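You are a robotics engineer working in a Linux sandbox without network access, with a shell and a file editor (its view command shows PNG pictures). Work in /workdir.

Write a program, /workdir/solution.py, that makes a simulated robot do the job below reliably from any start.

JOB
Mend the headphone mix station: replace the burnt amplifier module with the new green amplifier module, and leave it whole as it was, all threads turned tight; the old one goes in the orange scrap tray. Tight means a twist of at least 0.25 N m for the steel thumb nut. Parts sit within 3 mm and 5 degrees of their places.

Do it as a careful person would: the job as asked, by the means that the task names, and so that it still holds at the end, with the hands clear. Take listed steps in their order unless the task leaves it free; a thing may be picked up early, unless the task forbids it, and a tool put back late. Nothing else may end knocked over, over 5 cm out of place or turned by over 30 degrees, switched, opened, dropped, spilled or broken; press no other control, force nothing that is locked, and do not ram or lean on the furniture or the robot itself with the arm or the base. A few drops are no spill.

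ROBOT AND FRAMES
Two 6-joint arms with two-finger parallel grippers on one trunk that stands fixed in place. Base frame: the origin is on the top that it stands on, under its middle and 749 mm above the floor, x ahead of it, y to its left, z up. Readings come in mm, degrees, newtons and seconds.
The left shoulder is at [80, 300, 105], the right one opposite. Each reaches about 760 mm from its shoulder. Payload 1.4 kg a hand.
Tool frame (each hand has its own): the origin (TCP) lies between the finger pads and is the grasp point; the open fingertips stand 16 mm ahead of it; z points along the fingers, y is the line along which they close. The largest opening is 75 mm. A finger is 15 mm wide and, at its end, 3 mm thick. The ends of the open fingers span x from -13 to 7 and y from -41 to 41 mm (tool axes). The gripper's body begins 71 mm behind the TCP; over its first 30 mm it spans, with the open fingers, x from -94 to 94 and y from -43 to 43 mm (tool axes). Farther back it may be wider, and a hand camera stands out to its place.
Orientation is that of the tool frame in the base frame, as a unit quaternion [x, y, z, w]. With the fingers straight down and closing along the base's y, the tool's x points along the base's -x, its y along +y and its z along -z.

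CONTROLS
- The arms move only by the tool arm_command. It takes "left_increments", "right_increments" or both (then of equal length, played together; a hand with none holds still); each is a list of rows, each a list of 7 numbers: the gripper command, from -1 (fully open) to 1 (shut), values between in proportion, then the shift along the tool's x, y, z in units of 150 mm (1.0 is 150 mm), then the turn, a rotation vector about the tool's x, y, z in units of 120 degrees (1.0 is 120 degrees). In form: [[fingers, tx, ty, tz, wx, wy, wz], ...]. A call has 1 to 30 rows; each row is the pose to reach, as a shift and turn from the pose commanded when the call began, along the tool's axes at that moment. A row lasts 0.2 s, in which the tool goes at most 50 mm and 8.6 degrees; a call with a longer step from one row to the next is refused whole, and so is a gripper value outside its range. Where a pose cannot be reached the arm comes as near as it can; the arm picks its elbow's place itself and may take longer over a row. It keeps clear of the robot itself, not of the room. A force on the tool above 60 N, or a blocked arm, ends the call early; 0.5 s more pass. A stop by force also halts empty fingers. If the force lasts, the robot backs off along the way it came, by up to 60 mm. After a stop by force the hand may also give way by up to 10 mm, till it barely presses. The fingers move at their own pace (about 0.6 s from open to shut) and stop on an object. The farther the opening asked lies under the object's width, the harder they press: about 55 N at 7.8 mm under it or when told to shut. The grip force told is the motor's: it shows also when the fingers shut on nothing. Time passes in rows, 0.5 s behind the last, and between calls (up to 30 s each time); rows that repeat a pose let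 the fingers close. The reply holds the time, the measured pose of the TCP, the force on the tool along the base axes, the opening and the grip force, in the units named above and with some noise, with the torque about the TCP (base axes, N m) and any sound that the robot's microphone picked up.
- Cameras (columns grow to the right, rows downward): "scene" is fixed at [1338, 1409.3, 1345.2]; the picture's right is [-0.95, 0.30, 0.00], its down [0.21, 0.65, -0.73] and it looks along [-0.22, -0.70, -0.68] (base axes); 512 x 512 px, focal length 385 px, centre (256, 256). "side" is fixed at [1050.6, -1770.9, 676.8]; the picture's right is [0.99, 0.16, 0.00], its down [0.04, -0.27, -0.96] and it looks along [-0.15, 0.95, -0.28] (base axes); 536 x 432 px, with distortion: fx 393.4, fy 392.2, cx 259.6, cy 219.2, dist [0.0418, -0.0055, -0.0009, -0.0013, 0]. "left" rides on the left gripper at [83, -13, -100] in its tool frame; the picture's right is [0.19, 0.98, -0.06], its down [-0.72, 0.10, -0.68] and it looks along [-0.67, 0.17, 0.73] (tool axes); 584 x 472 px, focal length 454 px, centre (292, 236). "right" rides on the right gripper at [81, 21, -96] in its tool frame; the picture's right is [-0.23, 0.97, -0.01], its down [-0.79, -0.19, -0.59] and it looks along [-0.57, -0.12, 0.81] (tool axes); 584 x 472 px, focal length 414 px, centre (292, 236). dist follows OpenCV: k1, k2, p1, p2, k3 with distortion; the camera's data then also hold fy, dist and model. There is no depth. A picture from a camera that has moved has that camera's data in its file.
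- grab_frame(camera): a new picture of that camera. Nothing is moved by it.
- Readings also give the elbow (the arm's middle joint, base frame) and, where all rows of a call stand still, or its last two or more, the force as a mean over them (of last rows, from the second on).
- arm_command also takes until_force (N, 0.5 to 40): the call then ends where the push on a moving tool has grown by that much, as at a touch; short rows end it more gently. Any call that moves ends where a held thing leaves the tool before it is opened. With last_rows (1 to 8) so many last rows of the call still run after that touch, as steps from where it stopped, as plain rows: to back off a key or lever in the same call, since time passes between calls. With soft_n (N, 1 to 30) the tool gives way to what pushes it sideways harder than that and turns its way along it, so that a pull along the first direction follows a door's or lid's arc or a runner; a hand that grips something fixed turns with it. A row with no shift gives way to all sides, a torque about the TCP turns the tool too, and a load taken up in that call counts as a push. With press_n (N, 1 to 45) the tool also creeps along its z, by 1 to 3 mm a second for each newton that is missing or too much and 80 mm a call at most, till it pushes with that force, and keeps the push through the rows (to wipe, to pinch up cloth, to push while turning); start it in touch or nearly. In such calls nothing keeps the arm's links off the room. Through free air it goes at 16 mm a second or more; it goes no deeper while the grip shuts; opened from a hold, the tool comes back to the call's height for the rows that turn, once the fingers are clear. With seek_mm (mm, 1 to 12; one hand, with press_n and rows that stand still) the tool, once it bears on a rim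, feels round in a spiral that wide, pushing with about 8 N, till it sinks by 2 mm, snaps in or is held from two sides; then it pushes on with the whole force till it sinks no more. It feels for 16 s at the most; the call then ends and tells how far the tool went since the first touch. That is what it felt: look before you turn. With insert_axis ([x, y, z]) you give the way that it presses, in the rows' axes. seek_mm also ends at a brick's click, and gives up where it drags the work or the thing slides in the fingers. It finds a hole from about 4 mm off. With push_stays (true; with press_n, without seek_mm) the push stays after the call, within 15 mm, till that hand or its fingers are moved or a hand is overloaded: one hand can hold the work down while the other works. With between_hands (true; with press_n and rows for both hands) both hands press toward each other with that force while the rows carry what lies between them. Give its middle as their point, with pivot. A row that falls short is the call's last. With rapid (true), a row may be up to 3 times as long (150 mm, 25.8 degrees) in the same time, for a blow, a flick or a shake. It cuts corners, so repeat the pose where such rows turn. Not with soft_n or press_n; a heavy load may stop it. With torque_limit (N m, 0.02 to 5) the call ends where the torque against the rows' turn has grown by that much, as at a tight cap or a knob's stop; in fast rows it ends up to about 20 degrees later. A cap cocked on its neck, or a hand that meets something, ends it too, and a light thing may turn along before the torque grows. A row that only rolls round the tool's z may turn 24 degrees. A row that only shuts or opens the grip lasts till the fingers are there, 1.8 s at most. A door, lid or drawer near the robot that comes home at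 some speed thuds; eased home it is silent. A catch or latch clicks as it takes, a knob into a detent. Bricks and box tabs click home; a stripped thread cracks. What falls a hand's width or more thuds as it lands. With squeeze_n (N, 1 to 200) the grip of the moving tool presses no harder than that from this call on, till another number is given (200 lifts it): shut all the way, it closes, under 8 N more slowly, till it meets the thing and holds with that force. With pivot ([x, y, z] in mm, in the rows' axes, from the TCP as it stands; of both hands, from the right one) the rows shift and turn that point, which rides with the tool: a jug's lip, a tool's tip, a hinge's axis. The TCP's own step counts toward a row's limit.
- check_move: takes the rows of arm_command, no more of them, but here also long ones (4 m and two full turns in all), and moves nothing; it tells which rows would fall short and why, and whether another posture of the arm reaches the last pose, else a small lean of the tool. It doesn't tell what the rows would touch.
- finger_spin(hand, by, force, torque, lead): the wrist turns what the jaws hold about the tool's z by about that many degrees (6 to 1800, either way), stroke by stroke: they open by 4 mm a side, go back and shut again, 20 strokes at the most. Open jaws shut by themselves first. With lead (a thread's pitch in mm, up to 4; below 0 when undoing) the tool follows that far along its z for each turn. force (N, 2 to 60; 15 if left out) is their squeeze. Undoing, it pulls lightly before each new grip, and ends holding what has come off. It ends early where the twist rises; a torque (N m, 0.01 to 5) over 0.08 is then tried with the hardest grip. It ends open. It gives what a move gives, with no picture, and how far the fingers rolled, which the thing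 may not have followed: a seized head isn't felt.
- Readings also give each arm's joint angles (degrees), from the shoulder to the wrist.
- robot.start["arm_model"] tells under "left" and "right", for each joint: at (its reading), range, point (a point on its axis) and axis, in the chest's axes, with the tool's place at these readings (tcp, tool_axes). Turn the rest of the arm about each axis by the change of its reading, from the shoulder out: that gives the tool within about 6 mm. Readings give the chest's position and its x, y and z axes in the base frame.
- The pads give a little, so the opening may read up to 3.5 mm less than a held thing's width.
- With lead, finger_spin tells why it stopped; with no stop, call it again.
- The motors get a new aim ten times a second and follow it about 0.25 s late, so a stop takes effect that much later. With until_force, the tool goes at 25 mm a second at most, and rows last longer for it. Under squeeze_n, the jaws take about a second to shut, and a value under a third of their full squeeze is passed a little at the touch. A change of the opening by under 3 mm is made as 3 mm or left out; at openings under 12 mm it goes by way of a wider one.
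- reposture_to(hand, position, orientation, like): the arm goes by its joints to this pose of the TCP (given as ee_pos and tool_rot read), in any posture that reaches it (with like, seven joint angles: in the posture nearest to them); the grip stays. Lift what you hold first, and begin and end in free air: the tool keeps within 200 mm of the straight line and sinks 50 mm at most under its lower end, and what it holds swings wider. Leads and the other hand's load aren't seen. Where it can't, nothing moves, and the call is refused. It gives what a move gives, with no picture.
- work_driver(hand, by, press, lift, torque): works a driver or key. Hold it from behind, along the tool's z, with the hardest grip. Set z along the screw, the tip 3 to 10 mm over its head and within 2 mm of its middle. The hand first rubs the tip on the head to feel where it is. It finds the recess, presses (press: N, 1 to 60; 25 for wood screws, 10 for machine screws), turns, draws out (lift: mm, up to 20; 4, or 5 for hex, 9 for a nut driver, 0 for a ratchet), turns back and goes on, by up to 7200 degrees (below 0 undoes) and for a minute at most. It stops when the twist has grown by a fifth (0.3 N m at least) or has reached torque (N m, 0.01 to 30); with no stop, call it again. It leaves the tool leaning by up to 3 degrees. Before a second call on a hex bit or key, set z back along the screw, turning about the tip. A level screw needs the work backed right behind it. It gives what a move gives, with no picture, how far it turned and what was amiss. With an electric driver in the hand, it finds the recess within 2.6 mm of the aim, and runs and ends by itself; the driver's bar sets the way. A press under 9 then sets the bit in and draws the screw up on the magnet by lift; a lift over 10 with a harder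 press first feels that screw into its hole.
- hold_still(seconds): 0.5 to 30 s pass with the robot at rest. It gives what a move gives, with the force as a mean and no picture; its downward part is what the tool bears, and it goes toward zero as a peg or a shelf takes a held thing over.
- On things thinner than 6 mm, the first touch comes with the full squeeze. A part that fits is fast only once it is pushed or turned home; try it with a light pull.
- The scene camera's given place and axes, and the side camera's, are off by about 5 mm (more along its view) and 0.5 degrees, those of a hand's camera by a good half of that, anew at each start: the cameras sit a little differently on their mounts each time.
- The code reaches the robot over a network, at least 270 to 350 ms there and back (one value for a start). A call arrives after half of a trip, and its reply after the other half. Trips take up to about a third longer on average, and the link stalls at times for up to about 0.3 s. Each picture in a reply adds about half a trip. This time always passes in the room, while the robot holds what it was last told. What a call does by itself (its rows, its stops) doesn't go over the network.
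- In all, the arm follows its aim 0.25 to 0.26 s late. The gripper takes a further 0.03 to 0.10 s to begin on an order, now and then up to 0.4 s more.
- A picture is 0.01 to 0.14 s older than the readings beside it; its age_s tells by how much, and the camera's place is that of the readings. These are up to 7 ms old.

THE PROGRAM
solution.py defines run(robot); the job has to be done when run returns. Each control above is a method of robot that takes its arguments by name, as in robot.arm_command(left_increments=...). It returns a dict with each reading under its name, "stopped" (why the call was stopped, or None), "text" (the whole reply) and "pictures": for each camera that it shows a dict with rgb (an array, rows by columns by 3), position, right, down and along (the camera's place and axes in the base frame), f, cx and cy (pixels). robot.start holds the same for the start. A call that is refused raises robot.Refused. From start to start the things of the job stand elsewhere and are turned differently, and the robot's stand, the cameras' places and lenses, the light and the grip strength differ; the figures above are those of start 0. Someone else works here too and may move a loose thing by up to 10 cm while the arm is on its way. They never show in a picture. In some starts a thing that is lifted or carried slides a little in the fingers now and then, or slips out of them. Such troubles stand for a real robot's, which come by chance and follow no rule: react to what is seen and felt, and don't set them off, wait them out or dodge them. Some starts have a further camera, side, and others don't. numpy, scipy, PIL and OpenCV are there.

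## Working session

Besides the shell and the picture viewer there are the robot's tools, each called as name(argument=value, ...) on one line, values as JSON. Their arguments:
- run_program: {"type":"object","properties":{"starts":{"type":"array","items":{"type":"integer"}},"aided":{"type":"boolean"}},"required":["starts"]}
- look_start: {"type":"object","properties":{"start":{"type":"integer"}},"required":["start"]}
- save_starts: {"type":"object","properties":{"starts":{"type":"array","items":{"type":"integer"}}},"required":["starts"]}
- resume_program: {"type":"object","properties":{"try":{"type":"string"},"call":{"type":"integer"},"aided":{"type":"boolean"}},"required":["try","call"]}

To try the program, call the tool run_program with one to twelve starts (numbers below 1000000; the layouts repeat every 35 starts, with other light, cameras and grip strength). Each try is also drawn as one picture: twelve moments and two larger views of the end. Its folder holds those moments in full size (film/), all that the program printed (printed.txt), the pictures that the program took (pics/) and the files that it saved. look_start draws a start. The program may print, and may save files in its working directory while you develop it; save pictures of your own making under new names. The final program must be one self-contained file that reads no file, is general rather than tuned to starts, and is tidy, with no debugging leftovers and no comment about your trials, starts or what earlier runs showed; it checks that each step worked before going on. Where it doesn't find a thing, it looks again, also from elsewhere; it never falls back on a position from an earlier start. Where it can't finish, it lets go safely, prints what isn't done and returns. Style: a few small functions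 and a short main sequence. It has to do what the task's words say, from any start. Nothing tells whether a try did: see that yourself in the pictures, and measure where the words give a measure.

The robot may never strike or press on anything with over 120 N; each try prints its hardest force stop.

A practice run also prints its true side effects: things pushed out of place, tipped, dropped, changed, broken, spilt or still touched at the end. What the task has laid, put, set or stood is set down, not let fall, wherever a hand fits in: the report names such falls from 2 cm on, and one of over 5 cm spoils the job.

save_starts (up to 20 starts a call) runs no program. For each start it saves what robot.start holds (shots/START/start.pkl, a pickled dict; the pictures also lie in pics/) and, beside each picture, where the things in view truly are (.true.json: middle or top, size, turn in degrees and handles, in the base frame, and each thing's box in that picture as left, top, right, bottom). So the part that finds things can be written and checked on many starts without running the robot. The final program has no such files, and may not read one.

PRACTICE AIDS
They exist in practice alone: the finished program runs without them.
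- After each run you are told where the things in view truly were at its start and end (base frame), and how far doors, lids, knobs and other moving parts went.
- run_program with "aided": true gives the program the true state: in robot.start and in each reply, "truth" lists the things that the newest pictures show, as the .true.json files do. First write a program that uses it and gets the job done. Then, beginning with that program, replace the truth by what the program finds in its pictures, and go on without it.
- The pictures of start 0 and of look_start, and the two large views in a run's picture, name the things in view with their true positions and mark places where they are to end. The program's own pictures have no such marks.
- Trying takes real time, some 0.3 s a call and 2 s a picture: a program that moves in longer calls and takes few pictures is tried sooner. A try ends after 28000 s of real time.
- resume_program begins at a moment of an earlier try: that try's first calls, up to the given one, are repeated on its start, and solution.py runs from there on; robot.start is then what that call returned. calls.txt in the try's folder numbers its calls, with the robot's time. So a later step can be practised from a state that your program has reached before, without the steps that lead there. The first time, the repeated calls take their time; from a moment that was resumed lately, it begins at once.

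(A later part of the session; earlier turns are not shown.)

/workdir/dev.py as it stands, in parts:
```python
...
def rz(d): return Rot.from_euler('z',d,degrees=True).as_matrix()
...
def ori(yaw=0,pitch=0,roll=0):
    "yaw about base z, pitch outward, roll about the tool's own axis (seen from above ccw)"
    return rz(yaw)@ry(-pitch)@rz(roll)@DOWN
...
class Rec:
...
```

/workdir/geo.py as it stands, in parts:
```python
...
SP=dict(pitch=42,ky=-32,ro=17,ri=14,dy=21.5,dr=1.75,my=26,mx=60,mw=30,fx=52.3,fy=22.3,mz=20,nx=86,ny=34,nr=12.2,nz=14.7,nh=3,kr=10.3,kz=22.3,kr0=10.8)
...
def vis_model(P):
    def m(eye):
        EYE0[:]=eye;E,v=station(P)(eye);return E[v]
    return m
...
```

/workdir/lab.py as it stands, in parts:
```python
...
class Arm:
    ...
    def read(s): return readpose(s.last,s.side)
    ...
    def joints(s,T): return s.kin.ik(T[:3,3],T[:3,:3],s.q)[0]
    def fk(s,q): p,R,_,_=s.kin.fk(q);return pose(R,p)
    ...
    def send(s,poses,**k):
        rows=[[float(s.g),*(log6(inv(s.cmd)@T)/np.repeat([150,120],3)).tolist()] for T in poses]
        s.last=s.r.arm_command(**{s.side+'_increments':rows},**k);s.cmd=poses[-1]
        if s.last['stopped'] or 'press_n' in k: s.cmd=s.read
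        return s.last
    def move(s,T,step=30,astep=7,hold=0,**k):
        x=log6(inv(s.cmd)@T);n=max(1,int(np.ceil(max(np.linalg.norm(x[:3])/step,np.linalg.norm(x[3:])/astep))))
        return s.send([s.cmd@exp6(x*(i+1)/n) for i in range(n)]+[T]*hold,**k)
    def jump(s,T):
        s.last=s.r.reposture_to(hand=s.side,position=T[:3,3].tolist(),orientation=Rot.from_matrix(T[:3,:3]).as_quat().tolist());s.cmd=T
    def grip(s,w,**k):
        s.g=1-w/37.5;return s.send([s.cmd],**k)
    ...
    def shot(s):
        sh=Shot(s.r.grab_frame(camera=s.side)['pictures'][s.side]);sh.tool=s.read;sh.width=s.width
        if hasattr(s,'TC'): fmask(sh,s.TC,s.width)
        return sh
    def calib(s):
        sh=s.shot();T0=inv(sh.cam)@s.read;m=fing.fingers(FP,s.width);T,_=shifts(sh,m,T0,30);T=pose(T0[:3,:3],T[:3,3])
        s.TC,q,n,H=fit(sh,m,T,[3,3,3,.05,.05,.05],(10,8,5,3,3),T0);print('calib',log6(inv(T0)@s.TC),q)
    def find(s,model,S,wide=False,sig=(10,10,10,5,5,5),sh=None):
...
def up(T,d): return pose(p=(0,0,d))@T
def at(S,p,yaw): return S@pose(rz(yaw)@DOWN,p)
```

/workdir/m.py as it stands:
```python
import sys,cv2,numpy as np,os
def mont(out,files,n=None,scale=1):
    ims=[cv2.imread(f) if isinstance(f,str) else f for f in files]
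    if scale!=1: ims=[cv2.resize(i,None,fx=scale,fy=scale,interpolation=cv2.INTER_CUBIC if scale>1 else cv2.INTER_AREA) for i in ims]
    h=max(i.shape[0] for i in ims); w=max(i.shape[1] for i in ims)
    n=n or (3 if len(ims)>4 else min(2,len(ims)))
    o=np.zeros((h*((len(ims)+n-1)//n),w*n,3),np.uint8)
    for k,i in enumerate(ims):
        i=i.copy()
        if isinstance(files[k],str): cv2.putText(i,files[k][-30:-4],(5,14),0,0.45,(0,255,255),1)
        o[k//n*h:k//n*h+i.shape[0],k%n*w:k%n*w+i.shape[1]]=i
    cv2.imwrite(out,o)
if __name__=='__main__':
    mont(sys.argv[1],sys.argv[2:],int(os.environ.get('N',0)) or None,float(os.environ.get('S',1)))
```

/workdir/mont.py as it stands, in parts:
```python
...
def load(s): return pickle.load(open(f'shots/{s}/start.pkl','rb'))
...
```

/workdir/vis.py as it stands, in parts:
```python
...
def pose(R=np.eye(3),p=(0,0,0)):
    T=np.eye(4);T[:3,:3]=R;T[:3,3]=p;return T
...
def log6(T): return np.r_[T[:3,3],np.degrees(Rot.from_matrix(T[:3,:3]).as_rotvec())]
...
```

View /workdir/start0/pics/000_scene.png

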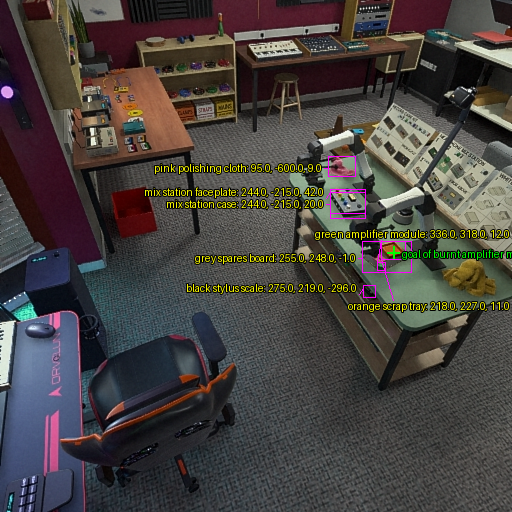

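View /workdir/runs/008_start1/film.png

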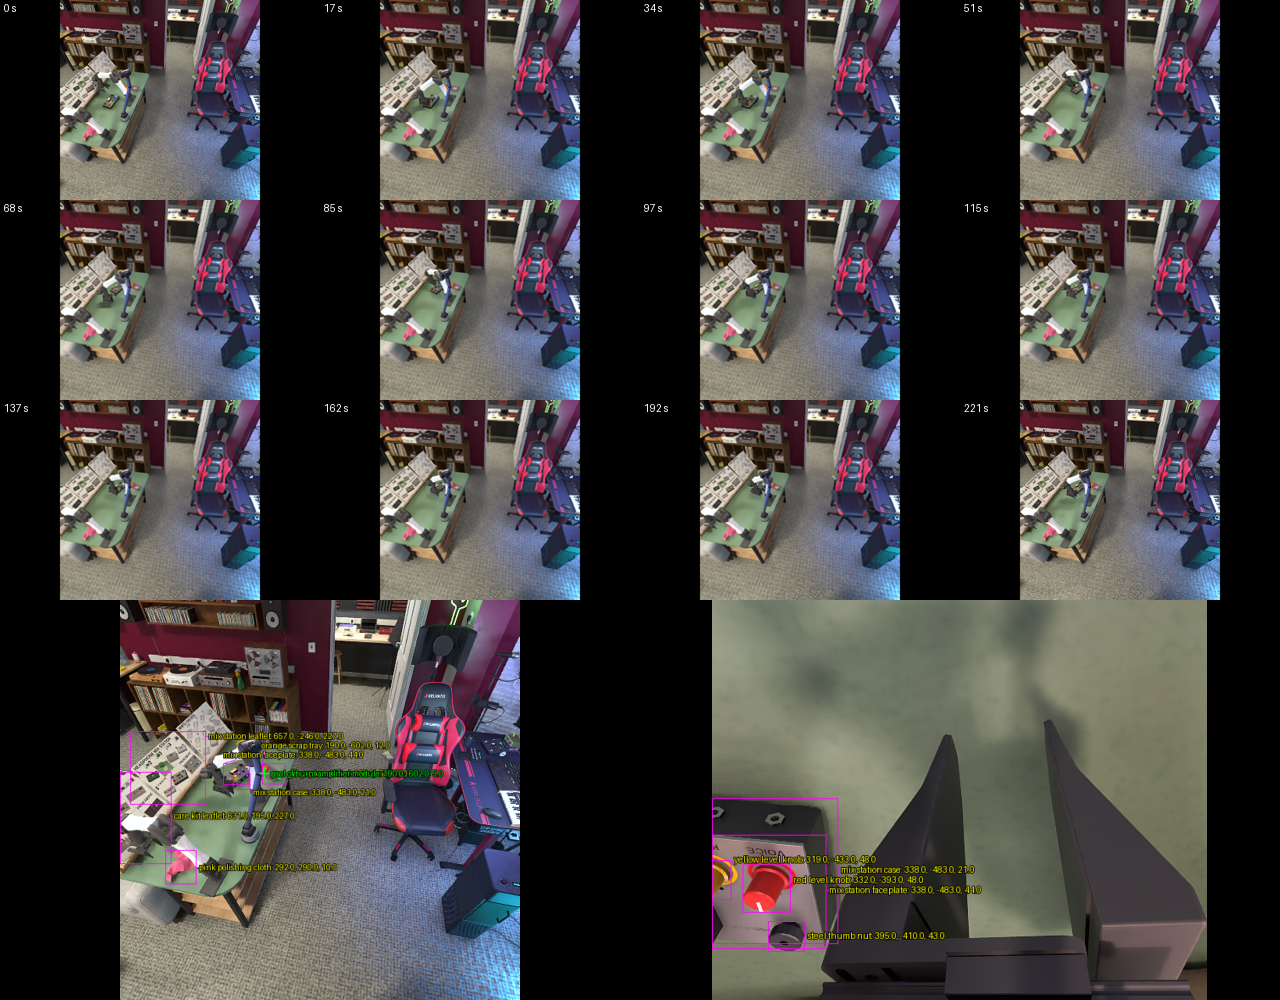

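```bash
cd /workdir && python - <<'E'
import json,glob,os,pickle
for s in sorted(int(x) for x in os.listdir('shots')):
    fs=glob.glob(f'shots/{s}/**/*.true.json',recursive=True)
    if not fs: continue
    D={}
    for f in fs:
        j=json.load(open(f))
        L=j if isinstance(j,list) else j.get('things',j)
        for t in L: D[t['name']]=t
    def g(n):
        t=D.get(n)
        if not t: return '-'
        return str([round(x) for x in t.get('middle',t.get('top'))])+' y%d'%t.get('yaw',t.get('turn',0))+(' t%d'%t['tilt'] if t.get('tilt') else '')
    print(s,'| S',g('mix station case'),'| M',g('green amplifier module'),'| T',g('orange scrap tray'),'| B',g('grey spares board'))
E
ls runs/008_start1/pics | head; python - <<'E'
import pickle
d=pickle.load(open('/workdir/shots/0/start.pkl','rb'))
import json
print(json.dumps(d['arm_model']['right']))
E
```

```text
000_left.json
000_left.png
000_right.json
000_right.png
000_scene.json
000_scene.png
000_side.json
000_side.png
002_right.json
002_right.png
{"at": [0.58, 26.02, 0.0, 74.03, 80.86, 89.47, 0.69], "range": [[-148.0, 173.0], [-88.0, 118.0], [0.0, 0.0], [2.0, 175.0], [-88.0, 88.0], [2.0, 178.0], [-118.0, 118.0]], "point": [[60.0, -300.0, -40.9], [80.0, -299.8, 0.0], [80.0, -299.8, 0.0], [195.8, -298.6, 237.3], [447.5, -296.1, 253.6], [485.8, -295.7, 179.0], [445.8, -295.8, 144.3]], "axis": [[0.0, 0.0, 1.0], [-0.01, 1.0, 0.0], [0.0, 0.0, 0.0], [-0.01, 1.0, 0.0], [-0.01, 1.0, 0.0], [-0.9998, -0.01, 0.0159], [-0.016, 0.0091, -0.9998]], "slides": [false, false, false, false, false, false, false], "tcp": [399.7, -294.5, 14.1], "tool_axes": [[-0.9999, 0.0019, 0.016], [0.0021, 1.0, 0.0091], [-0.016, 0.0091, -0.9998]]}Traceback (most recent call last):
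  File "<stdin>", line 14, in <module>
  File "<stdin>", line 13, in g
TypeError: 'NoneType' object is not iterable
```

```bash
cd /workdir && cat tab.py; python - <<'E'
import json,glob,os,pickle
f=glob.glob(f'shots/0/**/*.true.json',recursive=True)
print(f); print(open(f[0]).read()[:1500])
E
```

```text
import json,glob,pickle,os,sys
import numpy as np
for s in sorted(int(x) for x in os.listdir('shots')):
    th={}
    for f in glob.glob(f'shots/{s}/pics/*.true.json'):
        for t in json.load(open(f))['things']:
            if 'centre' in t: th[(t['name'],tuple(t['centre']))]=t
    if not os.path.exists(f'shots/{s}/start.pkl'): continue
    d=pickle.load(open(f'shots/{s}/start.pkl','rb'))
    print('==',s,list(d['pictures']),d['pictures']['scene']['position'],d['left_ee_pos'],d['right_ee_pos'])
    for (n,c),t in sorted(th.items()):
        if 'knob' in n or 'faceplate' in n: continue
        if c[2]<-100: continue
        print('   ',n,c,t.get('size'),t.get('yaw'),t.get('tilt'),t.get('foot_top_z'))
['shots/0/pics/000_side.true.json', 'shots/0/pics/000_scene.true.json', 'shots/0/pics/000_right.true.json', 'shots/0/pics/000_left.true.json']
{"time_s": 0.0, "things": [{"name": "mix station case", "centre": [244.0, -215.0, 20.0], "size": [220.0, 130.0, 58.0], "yaw": 85.0, "tilt": 0, "foot_top_z": [-9.0, 49.0], "box": [107, 249, 161, 274]}, {"name": "mix station faceplate", "centre": [244.0, -215.0, 42.0], "size": [220.0, 130.0, 23.0], "yaw": 85.0, "tilt": 0, "foot_top_z": [31.0, 54.0], "box": [107, 246, 155, 267]}, {"name": "green amplifier module", "centre": [336.0, 318.0, 12.0], "size": [30.0, 30.0, 24.0], "yaw": 138.0, "tilt": 0, "foot_top_z": [0.0, 24.0], "box": [189, 223, 196, 229]}, {"name": "steel thumb nut", "centre": [203.0, -298.0, 41.0], "size": [24.0, 24.0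, 15.0], "yaw": 85.0, "tilt": 0, "foot_top_z": [34.0, 49.0], "box": [113, 258, 120, 263]}, {"name": "steel thumb nut", "centre": [218.0, -127.0, 41.0], "size": [24.0, 24.0, 15.0], "yaw": 85.0, "tilt": 0, "foot_top_z": [34.0, 49.0], "box": [135, 244, 141, 249]}, {"name": "red level knob", "centre": [269.0, -302.0, 46.0], "size": [23.0, 23.0, 22.0], "yaw": 85.0, "tilt": 0, "foot_top_z": [35.0, 57.0], "box": [128, 257, 134, 263]}, {"name": "yellow level knob", "centre": [273.0, -260.0, 46.0], "size": [23.0, 23.0, 22.0], "yaw": 85.0, "tilt": 0, "foot_top_z": [35.0, 57.0], "box": [133, 253, 139, 260]}, {"name": "green level knob", "centre": [276.0, -218.0, 46.0], "size": [23.0, 23.0, 22.0], "yaw": 85.0, "tilt": 0, "foot_top_z": [35.0, 57.0], "box": [138, 250, 144, 257]}, {"name": "blue level knob", "centre": [280.0, -176.0, 46.0], "size": [23.0, 23.0, 22.0
```

```bash
cd /workdir && cat > tab2.py <<'E'
import json,glob,os,pickle
def layouts():
  out={}
  for s in sorted(int(x) for x in os.listdir('shots')):
    D={}
    for f in glob.glob(f'shots/{s}/pics/*.true.json'):
        for t in json.load(open(f))['things']:
            if 'centre' in t: D[t['name']]=t
    if D: out[s]=D
  return out
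if __name__=='__main__':
  for s,D in layouts().items():
    def g(n):
        t=D.get(n)
        if not t: return '-'
        return '%d,%d,%d'%tuple(t['centre'])+' y%d'%(t.get('yaw') or 0)+(' t%d'%t['tilt'] if t.get('tilt') else '')
    print(s,'| S',g('mix station case'),'| M',g('green amplifier module'),'| T',g('orange scrap tray'),'| B',g('grey spares board'))
E
python tab2.py; ls pics start0/pics v | head -60
```

```text
0 | S 244,-215,20 y85 | M 336,318,12 y138 | T 218,227,11 y-89 | B 255,248,-1 y105
1 | S 301,-195,21 y-93 | M 22,-535,7 y157 t40 | T 206,-527,12 y15 | B 146,-541,0 y-84
2 | S 261,-26,28 y89 | M 408,167,11 y72 | T 218,222,19 y174 | B 281,229,7 y90
3 | S 295,-134,23 y121 | M 396,252,15 y-133 | T 256,215,14 y105 | B 305,215,2 y86
4 | S 327,-43,23 y89 | M 362,171,6 y97 | T 237,220,14 y180 | B 268,232,2 y106
5 | S 339,-200,26 y58 | M 424,338,9 y-111 | T 295,280,17 y-109 | B 313,250,5 y87
6 | S 236,-84,22 y125 | M 381,285,14 y14 | T 227,240,13 y89 | B 282,259,1 y98
7 | S 234,-207,25 y-100 | M 98,-580,8 y-177 | T 215,-442,16 y56 | B 170,-486,4 y-88
8 | S 289,-7,23 y113 | M 432,220,15 y58 | T 274,225,14 y12 | B 327,235,2 y86
9 | S 279,-213,22 y-74 | M 37,-467,13 y89 t21 | T 172,-488,13 y-87 | B 130,-492,1 y-86
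10 | S 222,-127,23 y-61 | M 140,-596,15 y-54 | T 219,-557,14 y93 | B 169,-543,2 y-88
11 | S 301,-166,22 y-136 | M 107,-544,14 y-74 t21 | T 175,-571,13 y90 | B 125,-571,1 y-90
12 | S 353,22,25 y75 | M 456,228,8 y-144 t21 | T 277,242,16 y82 | B 323,243,4 y82
13 | S 169,25,22 y93 | M - | T 255,286,13 y17 | B 287,277,1 y69
15 | S 218,-105,23 y54 | M 462,218,15 y140 | T 324,285,14 y178 | B 366,278,2 y85
16 | S 373,98,23 y97 | M 421,309,15 y63 | T 285,385,14 y95 | B 332,368,2 y90
17 | S 339,34,22 y44 | M 384,312,14 y-95 | T 248,278,13 y168 | B 300,267,1 y83
18 | S 322,-180,20 y78 | M 288,340,3 y163 t21 | T 198,199,11 y-33 | B 253,246,-1 y102
19 | S 203,-107,27 y92 | M 337,286,19 y16 | T 210,237,18 y101 | B 254,232,6 y93
20 | S 279,-217,20 y-53 | M 81,-523,11 y-140 t21 | T 156,-486,11 y109 | B 113,-483,-1 y-88
21 | S 220,16,23 y70 | M 352,240,15 y-105 | T 215,257,14 y-18 | B 264,278,2 y96
22 | S 345,-164,20 y49 | M 479,233,12 y-128 | T 360,211,11 y-35 | B 386,182,-1 y87
23 | S 247,-193,27 y-103 | M 53,-606,10 y91 t21 | T 268,-525,18 y159 | B 183,-539,6 y-88
24 | S 291,-98,27 y-22 | M 38,-502,19 y128 | T 165,-577,18 y-77 | B 125,-564,6 y-94
25 | S 192,-7,28 y101 | M 419,303,11 y-13 | T 307,224,19 y160 | B 371,216,7 y67
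26 | S 343,-46,27 y23 | M 394,331,19 y-6 | T 279,329,18 y87 | B 319,281,6 y90
27 | S 339,-16,21 y88 | M 452,258,4 y91 | T 276,342,12 y172 | B 334,335,0 y94
28 | S 240,-113,24 y26 | M 354,258,18 y-89 | T 273,270,15 y10 | B 299,257,3 y91
29 | S 213,-89,28 y-179 | M 326,299,20 y137 | T 252,254,19 y-87 | B 294,243,7 y85
30 | S 207,-13,27 y21 | M 382,188,19 y-79 | T 227,233,18 y127 | B 277,230,6 y86
31 | S 316,-1,29 y132 | M 349,314,21 y178 | T 287,245,20 y102 | B 332,258,8 y96
32 | S 263,-39,27 y20 | M 381,265,19 y-9 | T 272,239,18 y-57 | B 321,231,6 y80
33 | S 201,-33,28 y-147 | M 97,-494,21 y22 t5 | T 248,-474,19 y94 | B 189,-469,7 y-87
34 | S 324,-1,22 y84 | M 300,256,14 y116 | T 223,211,13 y-169 | B 265,211,1 y79
35 | S 244,-215,20 y85 | M 336,318,12 y138 | T 218,227,11 y-89 | B 255,248,-1 y105
36 | S 301,-195,21 y-93 | M 14,-528,7 y-22 t90 | T 206,-527,12 y15 | B 146,-541,0 y-84
49 | S 403,-17,21 y55 | M 423,359,13 y-134 t21 | T 270,219,12 y-142 | B 355,294,0 y104
pics:

start0/pics:
000_left.json
000_left.png
000_right.json
000_right.png
000_scene.json
000_scene.png
000_side.json
000_side.png

v:
a.png
b.png
o.pkl
```

```bash
cd /workdir && cat > solution.py <<'E'
import sys,os; sys.path.insert(0,'/workdir')
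from lab import *
def rows(a,T): return [[float(a.g),*(log6(inv(a.cmd)@T)/np.repeat([150,120],3)).tolist()]]
def run(robot):
    robot=Rec(robot)
    a=Arm(robot,'right');b=Arm(robot,'left');M=vis_model(SP)
    a.jump(pose(ori(0,0),(330,-420,110)));a.calib()
    b.jump(pose(ori(-30,0),(330,60,110)));b.calib()
    # repeatability of still rows
    for i in range(6):
        a.send([a.cmd]);print('still',(a.joints(a.cmd)-a.joints(a.read))[a.kin.J],a.read[:3,3])
    for i in range(3):
        a.last=robot.hold_still(seconds=2);print('hold',(a.joints(a.cmd)-a.joints(a.read))[a.kin.J],a.read[:3,3])
    q0=a.joints(a.cmd)
    for d in [.2,.4,.6,.8,1,1.2,1.4,1.6,1.4,1.2,1,.8,.6,.4,.2,0,-.2,-.4,-.6]:
        q=q0.copy();q[a.kin.J]+=d;a.send([a.fk(q)]);print('ramp',d,(a.joints(a.read)-q0)[a.kin.J])
    for rep in range(4):
        q=q0.copy();q[a.kin.J]+=3*(-1)**rep;a.send([a.fk(q)]*2)
        P=[]
        for i,m in enumerate([1.6,1.3,1.05,.85,.65,.45,.25,0]):
            q=q0.copy();q[a.kin.J]+=m*(-1)**i*np.array([.5,1,1,1.3,1.3,1]);P+=[a.fk(q)]*(1+rep//2)
        a.send(P);print('dither',(a.joints(a.read)-q0)[a.kin.J],log6(inv(a.cmd)@a.read))
    # look at the right gripper
    b.jump(pose(ori(-80,60),(300,-60,150)))
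    for yaw in (0,45,90,-90):
        a.jump(pose(ori(0,0,yaw),(330,-380,110)));b.shot()
    a.grip(0);b.shot()
    b.jump(pose(ori(-80,80),(300,-60,250)));b.shot()
    a.jump(pose(ori(0,0,0),(330,-380,110)));b.shot()
    r=robot.check_move(left_increments=rows(b,pose(ori(-70,40,90),(320,-350,110))));print(r)
    r=robot.check_move(left_increments=rows(b,pose(ori(-70,40,90),(320,-200,110))),right_increments=rows(a,pose(ori(0,0,90),(320,-260,110))));print(r)
    r=robot.check_move(left_increments=rows(b,pose(ori(-70,40,90),(320,-100,-60))));print(r)
E
```

```text
(no output)
```

run_program(starts=[0])

```text
start 0: the program crashed; ended at 38 s after 33 calls; force stops 0; side effects: none; picture: runs/009_start0/film.png
truly, at the start (base frame, mm): mix station case middle [244.0, -215.0, 20.0], turned 85.0 degrees; mix station faceplate middle [244.0, -215.0, 42.0], turned 85.0 degrees; green amplifier module middle [336.0, 318.0, 12.0], turned 138.0 degrees; steel thumb nut middle [203.0, -298.0, 41.0], turned 85.0 degrees; steel thumb nut middle [218.0, -127.0, 41.0], turned 85.0 degrees; red level knob middle [269.0, -302.0, 46.0], turned 85.0 degrees; yellow level knob middle [273.0, -260.0, 46.0], turned 85.0 degrees; green level knob middle [276.0, -218.0, 46.0], turned 85.0 degrees; blue level knob middle [280.0, -176.0, 46.0], turned 85.0 degrees; white level knob middle [283.0, -134.0, 46.0], turned 85.0 degrees; orange scrap tray top [218.0, 227.0, 4.0], turned -89.0 degrees; grey spares board middle [255.0, 248.0, -1.0], turned 105.0 degrees; orange scrap tray middle [218.0, 227.0, 11.0], turned -89.0 degrees; blue album cassette middle [237.0, -356.0, -272.0], turned -172.0 degrees; black stylus scale middle [275.0, 219.0, -296.0],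 turned 98.0 degrees; pink polishing cloth middle [95.0, -600.0, 9.0], its own corners [[110.0, -711.0, -8.0], [89.0, -618.0, -9.0], [3.0, -545.0, -9.0], [192.0, -581.0, -9.0]], 32% lying open
truly, at the end (base frame, mm): mix station case middle [244.0, -215.0, 20.0], turned 85.0 degrees; mix station faceplate middle [244.0, -215.0, 42.0], turned 85.0 degrees; green amplifier module middle [336.0, 318.0, 12.0], turned 138.0 degrees; steel thumb nut middle [203.0, -298.0, 41.0], turned 85.0 degrees; steel thumb nut middle [218.0, -127.0, 41.0], turned 85.0 degrees; red level knob middle [269.0, -302.0, 46.0], turned 85.0 degrees; yellow level knob middle [273.0, -260.0, 46.0], turned 85.0 degrees; green level knob middle [276.0, -218.0, 46.0], turned 85.0 degrees; blue level knob middle [280.0, -176.0, 46.0], turned 85.0 degrees; white level knob middle [283.0, -134.0, 46.0], turned 85.0 degrees; orange scrap tray top [218.0, 227.0, 4.0], turned -89.0 degrees; orange scrap tray middle [218.0, 227.0, 11.0], turned -89.0 degrees; grey spares board middle [255.0, 248.0, -1.0], turned 105.0 degrees; pink polishing cloth middle [95.0, -600.0, 9.0], its own corners [[110.0, -711.0, -8.0], [89.0, -618.0, -9.0], [3.0, -545.0, -9.0], [192.0, -581.0, -9.0]], 32% lying open; blue album cassette middle [237.0, -356.0, -272.0], turned -172.0 degrees; walnut record brush middle [280.0, 94.0, -291.0], turned 88.0 degrees
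calib [-1.12 -1.14  5.89 -0.03  0.01  0.02] 0.9081632653061225
calib [ 3.34 -3.15 -2.13  0.01  0.01 -0.  ] 0.8444444444444444
still [ 0.1  -1.04  0.71 -0.69  0.1  -0.24] [ 330.2 -420.1  108.1]
still [ 0.1  -1.04  0.71 -0.69  0.1  -0.24] [ 330.2 -420.1  108.1]
still [ 0.1  -1.04  0.71 -0.69  0.1  -0.24] [ 330.2 -420.1  108.1]
still [ 0.1  -1.04  0.71 -0.69  0.1  -0.24] [ 330.2 -420.1  108.1]
still [ 0.1  -1.04  0.71 -0.69  0.1  -0.24] [ 330.2 -420.1  108.1]
still [ 0.1  -1.04  0.71 -0.69  0.1  -0.24] [ 330.2 -420.1  108.1]
hold [ 0.1  -1.04  0.71 -0.69  0.1  -0.24] [ 330.2 -420.1  108.1]
hold [ 0.1  -1.04  0.71 -0.69  0.1  -0.24] [ 330.2 -420.1  108.1]
hold [ 0.1  -1.04  0.71 -0.69  0.1  -0.24] [ 330.2 -420.1  108.1]
ramp 0.2 [ 0.16  0.81 -0.01  0.61  0.16  0.28]
ramp 0.4 [0.32 0.85 0.27 0.7  0.32 0.55]
ramp 0.6 [0.46 0.84 0.42 0.63 0.46 0.58]
ramp 0.8 [0.75 0.87 0.45 0.64 0.6  0.65]
ramp 1 [0.96 0.82 0.57 0.69 0.64 0.63]
ramp 1.2 [1.01 0.87 0.79 0.86 0.79 1.03]
ramp 1.4 [1.21 0.87 0.8  0.9  0.93 1.11]
ramp 1.6 [1.33 0.81 1.28 0.92 1.08 1.13]
ramp 1.4 [1.09 0.84 1.15 0.95 0.94 1.11]
ramp 1.2 [1.24 0.89 1.09 1.03 1.08 1.16]
ramp 1 [1.15 0.82 1.15 0.93 1.04 1.17]
ramp 0.8 [1.1  0.85 1.12 0.94 1.05 1.12]
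ramp 0.6 [0.87 0.85 1.06 0.99 0.69 1.  ]
ramp 0.4 [0.74 0.92 0.8  0.98 0.62 0.99]
ramp 0.2 [0.42 0.82 0.8  0.79 0.41 0.32]
ramp 0 [0.3  0.73 0.41 0.44 0.35 0.31]
ramp -0.2 [0.17 0.69 0.36 0.52 0.35 0.4 ]
ramp -0.4 [-0.1   0.57 -0.12  0.37  0.07  0.25]
ramp -0.6 [-0.4   0.28 -0.19  0.03 -0.32 -0.17]
Traceback (most recent call last):
  File "solution.py", line 18, in run
    q=q0.copy();q[a.kin.J]+=3*(-1)**rep;a.send([a.fk(q)]*2)
                                        ~~~~~~^^^^^^^^^^^^^
  File "/workdir/lab.py", line 24, in send
    s.last=s.r.arm_command(**{s.side+'_increments':rows},**k);s.cmd=poses[-1]
           ~~~~~~~~~~~~~~~^^^^^^^^^^^^^^^^^^^^^^^^^^^^^^^^^^^
  File "/workdir/dev.py", line 63, in g
    r=f(**k);pickle.dump((n,k,dict(r)),s._f);s._f.flush();return r
Refused: row 1 steps farther than a row can; nothing moved
```

```bash
cd /workdir && cat > solution.py <<'E'
import sys,os; sys.path.insert(0,'/workdir')
from lab import *
def rows(a,T): return [[float(a.g),*(log6(inv(a.cmd)@T)/np.repeat([150,120],3)).tolist()]]
def run(robot):
    robot=Rec(robot)
    a=Arm(robot,'right');b=Arm(robot,'left');M=vis_model(SP)
    a.jump(pose(ori(0,0),(330,-420,110)));a.calib()
    b.jump(pose(ori(-30,0),(330,60,110)));b.calib()
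    S=pose(rz(85),(244,-215,34))
    a.move(at(S,(0,-60,70),-85));S=a.find(M,S,True);S=a.find(M,S)
    q0=a.joints(a.cmd)
    for d in [.2,.4,.6,.8,1,1.2,1.4,1.6,1.4,1.2,1,.8,.6,.4,.2,0,-.2,-.4,-.6]:
        q=q0.copy();q[a.kin.J]+=d;a.send([a.fk(q)]);print('ramp',d,(a.joints(a.read)-q0)[a.kin.J],end=' ');a.find(M,S)
    for rep in range(6):
        q=q0.copy();q[a.kin.J]+=2*(-1)**rep;a.move(a.fk(q))
        P=[a.fk(q0)]
        for i,m in enumerate([1.3,1.05,.85,.65,.45,.25,0]):
            q=q0.copy();q[a.kin.J]+=m*(-1)**i*np.array([.3,1,.8,1,.8,.8]);P+=[a.fk(q)]*(1+rep//2)
        a.send(P);print('dither',(a.joints(a.read)-q0)[a.kin.J],log6(inv(a.cmd)@a.read),end=' ');a.find(M,S)
    # look at the right gripper
    a.move(up(a.cmd,30))
    b.jump(pose(ori(-80,60),(300,-60,150)))
    for yaw in (0,45,90,-90):
        a.jump(pose(ori(0,0,yaw),(330,-380,110)));b.shot()
    a.grip(0);b.shot()
    b.jump(pose(ori(-80,80),(300,-60,250)));b.shot()
    a.jump(pose(ori(0,0,0),(330,-380,110)));b.shot()
    r=robot.check_move(left_increments=rows(b,pose(ori(-70,40,90),(320,-350,110))));print(r)
    r=robot.check_move(left_increments=rows(b,pose(ori(-70,40,90),(320,-200,110))),right_increments=rows(a,pose(ori(0,0,90),(320,-260,110))));print(r)
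    r=robot.check_move(left_increments=rows(b,pose(ori(-70,40,90),(320,-100,-60))));print(r)
E
```

```text
(no output)
```

run_program(starts=[0])

```text
start 0: the program ran to its end; ended at 89 s after 82 calls; force stops 0; side effects: none; picture: runs/010_start0/film.png
truly, at the start (base frame, mm): mix station case middle [244.0, -215.0, 20.0], turned 85.0 degrees; mix station faceplate middle [244.0, -215.0, 42.0], turned 85.0 degrees; green amplifier module middle [336.0, 318.0, 12.0], turned 138.0 degrees; steel thumb nut middle [203.0, -298.0, 41.0], turned 85.0 degrees; steel thumb nut middle [218.0, -127.0, 41.0], turned 85.0 degrees; red level knob middle [269.0, -302.0, 46.0], turned 85.0 degrees; yellow level knob middle [273.0, -260.0, 46.0], turned 85.0 degrees; green level knob middle [276.0, -218.0, 46.0], turned 85.0 degrees; blue level knob middle [280.0, -176.0, 46.0], turned 85.0 degrees; white level knob middle [283.0, -134.0, 46.0], turned 85.0 degrees; orange scrap tray top [218.0, 227.0, 4.0], turned -89.0 degrees; grey spares board middle [255.0, 248.0, -1.0], turned 105.0 degrees; orange scrap tray middle [218.0, 227.0, 11.0], turned -89.0 degrees; blue album cassette middle [237.0, -356.0, -272.0], turned -172.0 degrees; black stylus scale middle [275.0, 219.0, -296.0], turned 98.0 degrees; pink polishing cloth middle [95.0, -600.0, 9.0], its own corners [[110.0, -711.0, -8.0], [89.0, -618.0, -9.0], [3.0, -545.0, -9.0], [192.0, -581.0, -9.0]], 32% lying open
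truly, at the end (base frame, mm): mix station case middle [244.0, -215.0, 20.0], turned 85.0 degrees; mix station faceplate middle [244.0, -215.0, 42.0], turned 85.0 degrees; green amplifier module middle [336.0, 318.0, 12.0], turned 138.0 degrees; steel thumb nut middle [203.0, -298.0, 41.0], turned 85.0 degrees; steel thumb nut middle [218.0, -127.0, 41.0], turned 85.0 degrees; red level knob middle [269.0, -302.0, 46.0], turned 85.0 degrees; yellow level knob middle [273.0, -260.0, 46.0], turned 85.0 degrees; green level knob middle [276.0, -218.0, 46.0], turned 85.0 degrees; blue level knob middle [280.0, -176.0, 46.0], turned 85.0 degrees; white level knob middle [283.0, -134.0, 46.0], turned 85.0 degrees; orange scrap tray top [218.0, 227.0, 4.0], turned -89.0 degrees; pink polishing cloth middle [95.0, -600.0, 9.0], its own corners [[110.0, -711.0, -8.0], [89.0, -618.0, -9.0], [3.0, -545.0, -9.0], [192.0, -581.0, -9.0]], 32% lying open; orange scrap tray middle [218.0, 227.0, 11.0], turned -89.0 degrees; blue album cassette middle [237.0, -356.0, -272.0], turned -172.0 degrees; grey spares board middle [255.0, 248.0, -1.0], turned 105.0 degrees
d 0.83 353 [-0.78  2.18  0.26  0.25  0.09 -0.01]
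ramp 1.2 [1.23 1.16 1.3  1.03 0.87 1.25] find 0.82 350 [-0.99  1.72  0.26  0.22 -0.12 -0.25]
ramp 1 [1.3  1.22 1.21 1.1  0.98 1.33] find 0.83 352 [-1.02  1.62  0.36  0.25 -0.02 -0.24]
ramp 0.8 [1.23 1.09 1.26 0.85 1.08 1.26] find 0.82 347 [-1.26  0.56 -0.01 -0.09 -0.02 -0.26]
ramp 0.6 [1.09 1.15 1.14 0.98 0.95 1.11] find 0.81 344 [-1.19  1.16  0.17  0.04 -0.06 -0.24]
ramp 0.4 [0.69 1.14 0.87 0.97 0.81 0.82] find 0.8 335 [-1.23  0.5   0.45  0.04 -0.17 -0.23]
ramp 0.2 [0.49 0.9  0.85 0.77 0.47 0.84] find 0.8 334 [-1.21  0.91  0.82  0.03 -0.1  -0.29]
ramp 0 [0.33 0.92 0.17 0.59 0.48 0.45] find 0.79 327 [-0.73 -0.18  0.41 -0.06 -0.14 -0.36]
ramp -0.2 [0.23 0.63 0.25 0.44 0.47 0.47] find 0.79 323 [-0.86  0.09  0.46 -0.03 -0.14 -0.38]
ramp -0.4 [-0.18  0.53 -0.03  0.47  0.09  0.17] find 0.78 319 [-1.14 -0.1   0.49  0.07 -0.05 -0.29]
ramp -0.6 [-0.29  0.3  -0.08 -0.03 -0.16 -0.17] find 0.76 313 [-1.06 -0.78  0.34 -0.1  -0.06 -0.33]
dither [ 0.15  0.38 -0.08 -0.02  0.17  0.04] [-0.32  0.33  1.32  0.24  0.23 -0.12] find 0.78 319 [-0.67 -0.01  0.16 -0.03 -0.02 -0.17]
dither [-0.08 -0.06  0.05  0.04  0.12  0.03] [ 0.18 -0.77 -0.08  0.12 -0.    0.11] find 0.77 316 [-0.71  0.9   0.2   0.2   0.12 -0.08]
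dither [-0.   -0.17  0.13  0.08  0.12 -0.  ] [ 0.78 -0.57 -0.28  0.12 -0.   -0.  ] find 0.77 316 [-1.03  0.52  0.27  0.15  0.04 -0.17]
dither [ 0.03  0.17  0.1  -0.14  0.09 -0.09] [-0.12 -0.17  1.22  0.12  0.11 -0.12] find 0.77 314 [-0.82  0.79  0.3   0.23  0.11 -0.11]
dither [-0.07 -0.21  0.38 -0.05 -0.02 -0.07] [ 1.38 -0.67  0.52  0.01  0.11 -0.  ] find 0.77 314 [-1.06  0.6   0.52  0.17  0.   -0.18]
dither [-0.14  0.03  0.13  0.21  0.03 -0.03] [ 1.18 -1.07  0.42  0.12  0.34  0.11] find 0.77 312 [-0.73  0.45  0.39  0.29 -0.   -0.23]
{'stopped': None, 'text': 'left hand would fall short: row 1 (row 1: the arm is stretched; short by 46.0 mm and 14.0 degrees; no clear posture reaches the last pose from here; it does with the tool turned by [-28.0, -10.0, 0.0] degrees about the base axes)', 'left hand would fall short': 'row 1 (row 1: the arm is stretched; short by 46.0 mm and 14.0 degrees; no clear posture reaches the last pose from here; it does with the tool turned by [-28.0, -10.0, 0.0] degrees about the base axes)', 'pictures': {}}
{'stopped': None, 'text': 'every row is in reach', 'every row is in reach': '', 'pictures': {}}
{'stopped': None, 'text': 'every row is in reach', 'every row is in reach': '', 'pictures': {}}
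```

```bash
cd /workdir && head -20 runs/010_start0/printed.txt; ls runs/010_start0/pics/*left.png; S=1 N=3 python m.py v/a.png $(ls runs/010_start0/pics/*left.png | tail -7 | sed -n '1p;2p;3p;4p;6p;7p')
```

```text
calib [-0.99 -0.95  5.89 -0.03  0.02  0.02] 0.9081632653061225
calib [ 3.24 -3.06 -2.24  0.01  0.01 -0.  ] 0.8444444444444444
find 0.79 326 [ 3.71 -1.21 -1.81 -2.01 -1.44  1.59]
find 0.79 322 [ 0.01 -0.   -0.01 -0.    0.    0.  ]
ramp 0.2 [-0.2   0.72 -0.14  0.6  -0.43 -0.44] find 0.79 322 [-0.13  0.47  0.14  0.15 -0.04 -0.04]
ramp 0.4 [ 0.22  0.6   0.05  0.66  0.   -0.24] find 0.79 326 [-0.35  1.07  0.53  0.04  0.13  0.  ]
ramp 0.6 [0.58 0.75 0.19 0.72 0.37 0.35] find 0.78 324 [-0.64  1.54  0.21  0.26  0.17 -0.1 ]
ramp 0.8 [0.65 0.74 0.3  0.63 0.48 0.31] find 0.8 327 [-0.55  1.33 -0.02  0.18  0.16 -0.  ]
ramp 1 [0.73 0.67 0.9  0.65 0.67 0.74] find 0.79 328 [-0.73  1.76  0.09  0.17  0.16 -0.07]
ramp 1.2 [0.98 0.9  1.   0.73 0.79 0.88] find 0.79 332 [-0.33  1.28 -0.12  0.06  0.06 -0.11]
ramp 1.4 [1.23 0.98 1.21 0.93 0.87 0.91] find 0.8 341 [-0.65  2.04  0.15  0.26  0.15 -0.03]
ramp 1.6 [1.6  1.19 1.27 1.1  1.08 1.4 ] find 0.81 344 [-0.57  2.49  0.14  0.29  0.11  0.01]
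ramp 1.4 [1.54 1.2  1.26 1.1  1.08 1.34] find 0.83 353 [-0.78  2.18  0.26  0.25  0.09 -0.01]
ramp 1.2 [1.23 1.16 1.3  1.03 0.87 1.25] find 0.82 350 [-0.99  1.72  0.26  0.22 -0.12 -0.25]
ramp 1 [1.3  1.22 1.21 1.1  0.98 1.33] find 0.83 352 [-1.02  1.62  0.36  0.25 -0.02 -0.24]
ramp 0.8 [1.23 1.09 1.26 0.85 1.08 1.26] find 0.82 347 [-1.26  0.56 -0.01 -0.09 -0.02 -0.26]
ramp 0.6 [1.09 1.15 1.14 0.98 0.95 1.11] find 0.81 344 [-1.19  1.16  0.17  0.04 -0.06 -0.24]
ramp 0.4 [0.69 1.14 0.87 0.97 0.81 0.82] find 0.8 335 [-1.23  0.5   0.45  0.04 -0.17 -0.23]
ramp 0.2 [0.49 0.9  0.85 0.77 0.47 0.84] find 0.8 334 [-1.21  0.91  0.82  0.03 -0.1  -0.29]
ramp 0 [0.33 0.92 0.17 0.59 0.48 0.45] find 0.79 327 [-0.73 -0.18  0.41 -0.06 -0.14 -0.36]
runs/010_start0/pics/000_left.png
runs/010_start0/pics/004_left.png
runs/010_start0/pics/079_left.png
runs/010_start0/pics/082_left.png
runs/010_start0/pics/084_left.png
runs/010_start0/pics/086_left.png
runs/010_start0/pics/089_left.png
runs/010_start0/pics/091_left.png
runs/010_start0/pics/093_left.png
```

View /workdir/v/a.png

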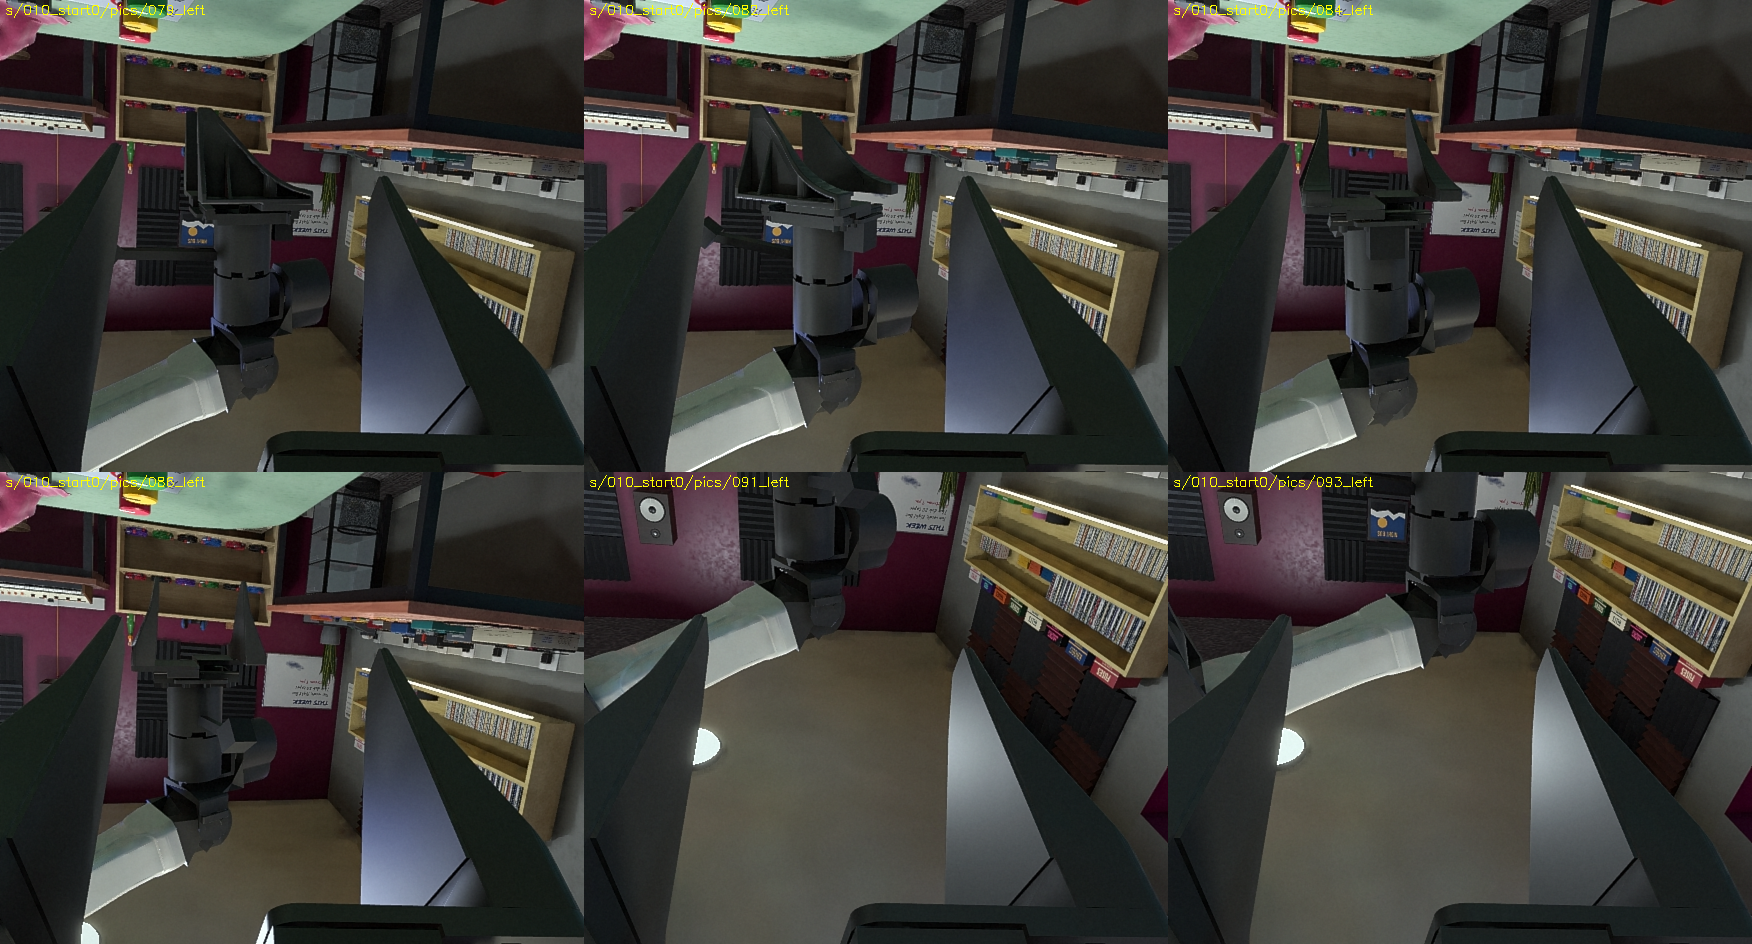

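```bash
cd /workdir && python - <<'E'
import pickle,numpy as np
np.set_printoptions(suppress=True,precision=2,linewidth=200)
for s in (0,1,2,7,15,25,33):
    d=pickle.load(open(f'shots/{s}/start.pkl','rb'))
    for h in('left','right'):
        m=d['arm_model'][h];P=np.array(m['point']);A=np.array(m['axis']);R=np.array(m['tool_axes']).T;t=np.array(m['tcp'])
        W=P[5]+A[5]*((P[6]-P[5])@A[5])
        print(s,h,P[0],d['chest position'],np.linalg.norm((P[1]-P[0])[:2]).round(1),np.linalg.norm(P[3]-P[1]).round(1),np.linalg.norm(P[4]-P[3]).round(1),np.linalg.norm(W-P[4]).round(1),R.T@(t-W),m['at'],d[h+'_joint angles'])
print(d['pictures']['left']['position'],d['pictures']['left']['right'],d['left_tool_rot'],d['left_ee_pos'],d['pictures']['left'].keys())
E
```

```text
0 left [ 60.  300.  -40.9] [0.0, 0.1, 105.0] 20.0 264.0 252.2 74.0 [ 43.91   0.06 166.3 ] [0.58, 25.03, 0.01, 76.43, 79.15, 89.37, 0.65] [0.6, 25.0, 0.0, 76.4, 79.1, 89.4, 0.7]
0 right [  60.  -300.   -40.9] [0.0, 0.1, 105.0] 20.0 264.0 252.2 74.0 [ 44.02  -0.01 166.26] [0.58, 26.02, 0.0, 74.03, 80.86, 89.47, 0.69] [0.6, 26.0, 0.0, 74.0, 80.9, 89.5, 0.7]
1 left [ 60.  300.  -40.9] [-0.0, -0.1, 105.0] 20.0 264.1 252.3 74.0 [ 43.93  -0.02 166.26] [0.57, 25.17, 0.01, 76.08, 79.66, 89.2, 0.54] [0.6, 25.2, 0.0, 76.1, 79.7, 89.2, 0.5]
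1 right [  60.  -300.   -40.9] [-0.0, -0.1, 105.0] 20.0 264.1 252.2 74.1 [ 43.99  -0.03 166.26] [0.51, 26.13, 0.0, 73.68, 81.56, 89.36, 0.69] [0.5, 26.1, 0.0, 73.7, 81.6, 89.4, 0.7]
2 left [ 60.  300.  -40.9] [-0.1, 0.0, 105.1] 20.0 264.0 252.3 74.0 [ 43.97  -0.08 166.29] [0.54, 25.06, 0.01, 74.94, 81.19, 89.35, 0.71] [0.5, 25.1, 0.0, 74.9, 81.2, 89.3, 0.7]
2 right [  60.  -300.   -40.9] [-0.1, 0.0, 105.1] 20.0 264.0 252.3 74.0 [ 43.94  -0.06 166.25] [0.58, 25.84, 0.0, 73.8, 81.66, 89.3, 0.65] [0.6, 25.8, 0.0, 73.8, 81.7, 89.3, 0.7]
7 left [ 60.  300.  -40.9] [0.2, 0.1, 105.0] 20.0 264.0 252.2 74.0 [ 43.91  -0.02 166.27] [0.59, 25.14, 0.01, 76.33, 78.91, 89.34, 0.7] [0.6, 25.1, 0.0, 76.3, 78.9, 89.3, 0.7]
7 right [  60.  -300.   -40.9] [0.2, 0.1, 105.0] 20.0 264.0 252.3 74.1 [ 44.     0.01 166.24] [0.56, 26.12, 0.0, 73.81, 81.43, 89.3, 0.66] [0.6, 26.1, 0.0, 73.8, 81.4, 89.3, 0.7]
15 left [ 60.  300.  -40.9] [-0.0, -0.1, 105.1] 20.0 264.1 252.3 74.0 [ 44.01   0.05 166.29] [3.21, -49.7, 0.01, 150.01, 26.08, 85.34, 3.36] [3.2, -49.7, 0.0, 150.0, 26.1, 85.3, 3.4]
15 right [  60.  -300.   -40.9] [-0.0, -0.1, 105.1] 20.0 264.0 252.3 74.0 [ 43.98  -0.05 166.25] [4.24, -55.56, 0.0, 149.91, 27.27, 87.26, 3.96] [4.2, -55.6, 0.0, 149.9, 27.3, 87.3, 4.0]
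25 left [ 60.  300.  -40.9] [0.0, 0.0, 105.1] 19.9 263.9 252.2 74.0 [ 44.02  -0.   166.28] [3.97, -52.11, 0.01, 149.9, 26.13, 87.1, 4.18] [4.0, -52.1, 0.0, 149.9, 26.1, 87.1, 4.2]
25 right [  60.  -300.   -40.9] [0.0, 0.0, 105.1] 20.0 264.1 252.2 74.1 [ 44.04   0.04 166.21] [3.11, -53.44, 0.0, 150.03, 25.69, 85.0, 2.8] [3.1, -53.4, 0.0, 150.0, 25.7, 85.0, 2.8]
33 left [ 60.  300.  -40.9] [0.1, -0.1, 105.2] 20.0 264.1 252.2 74.0 [ 44.01  -0.01 166.32] [0.55, 25.32, 0.01, 73.57, 81.71, 89.24, 0.79] [0.6, 25.3, 0.0, 73.6, 81.7, 89.2, 0.8]
33 right [  60.  -300.   -40.9] [0.1, -0.1, 105.2] 20.0 264.0 252.3 74.0 [ 44.09  -0.01 166.28] [0.57, 25.99, 0.0, 72.8, 83.36, 89.36, 0.59] [0.6, 26.0, 0.0, 72.8, 83.4, 89.4, 0.6]
[317.6 272.1 222.3] [-0.2   0.98 -0.05] [-0.002, 1.0, -0.007, -0.005] [397.6, 293.7, 125.3] dict_keys(['position', 'right', 'down', 'along', 'f', 'cx', 'cy', 'age_s', 'rgb'])
```

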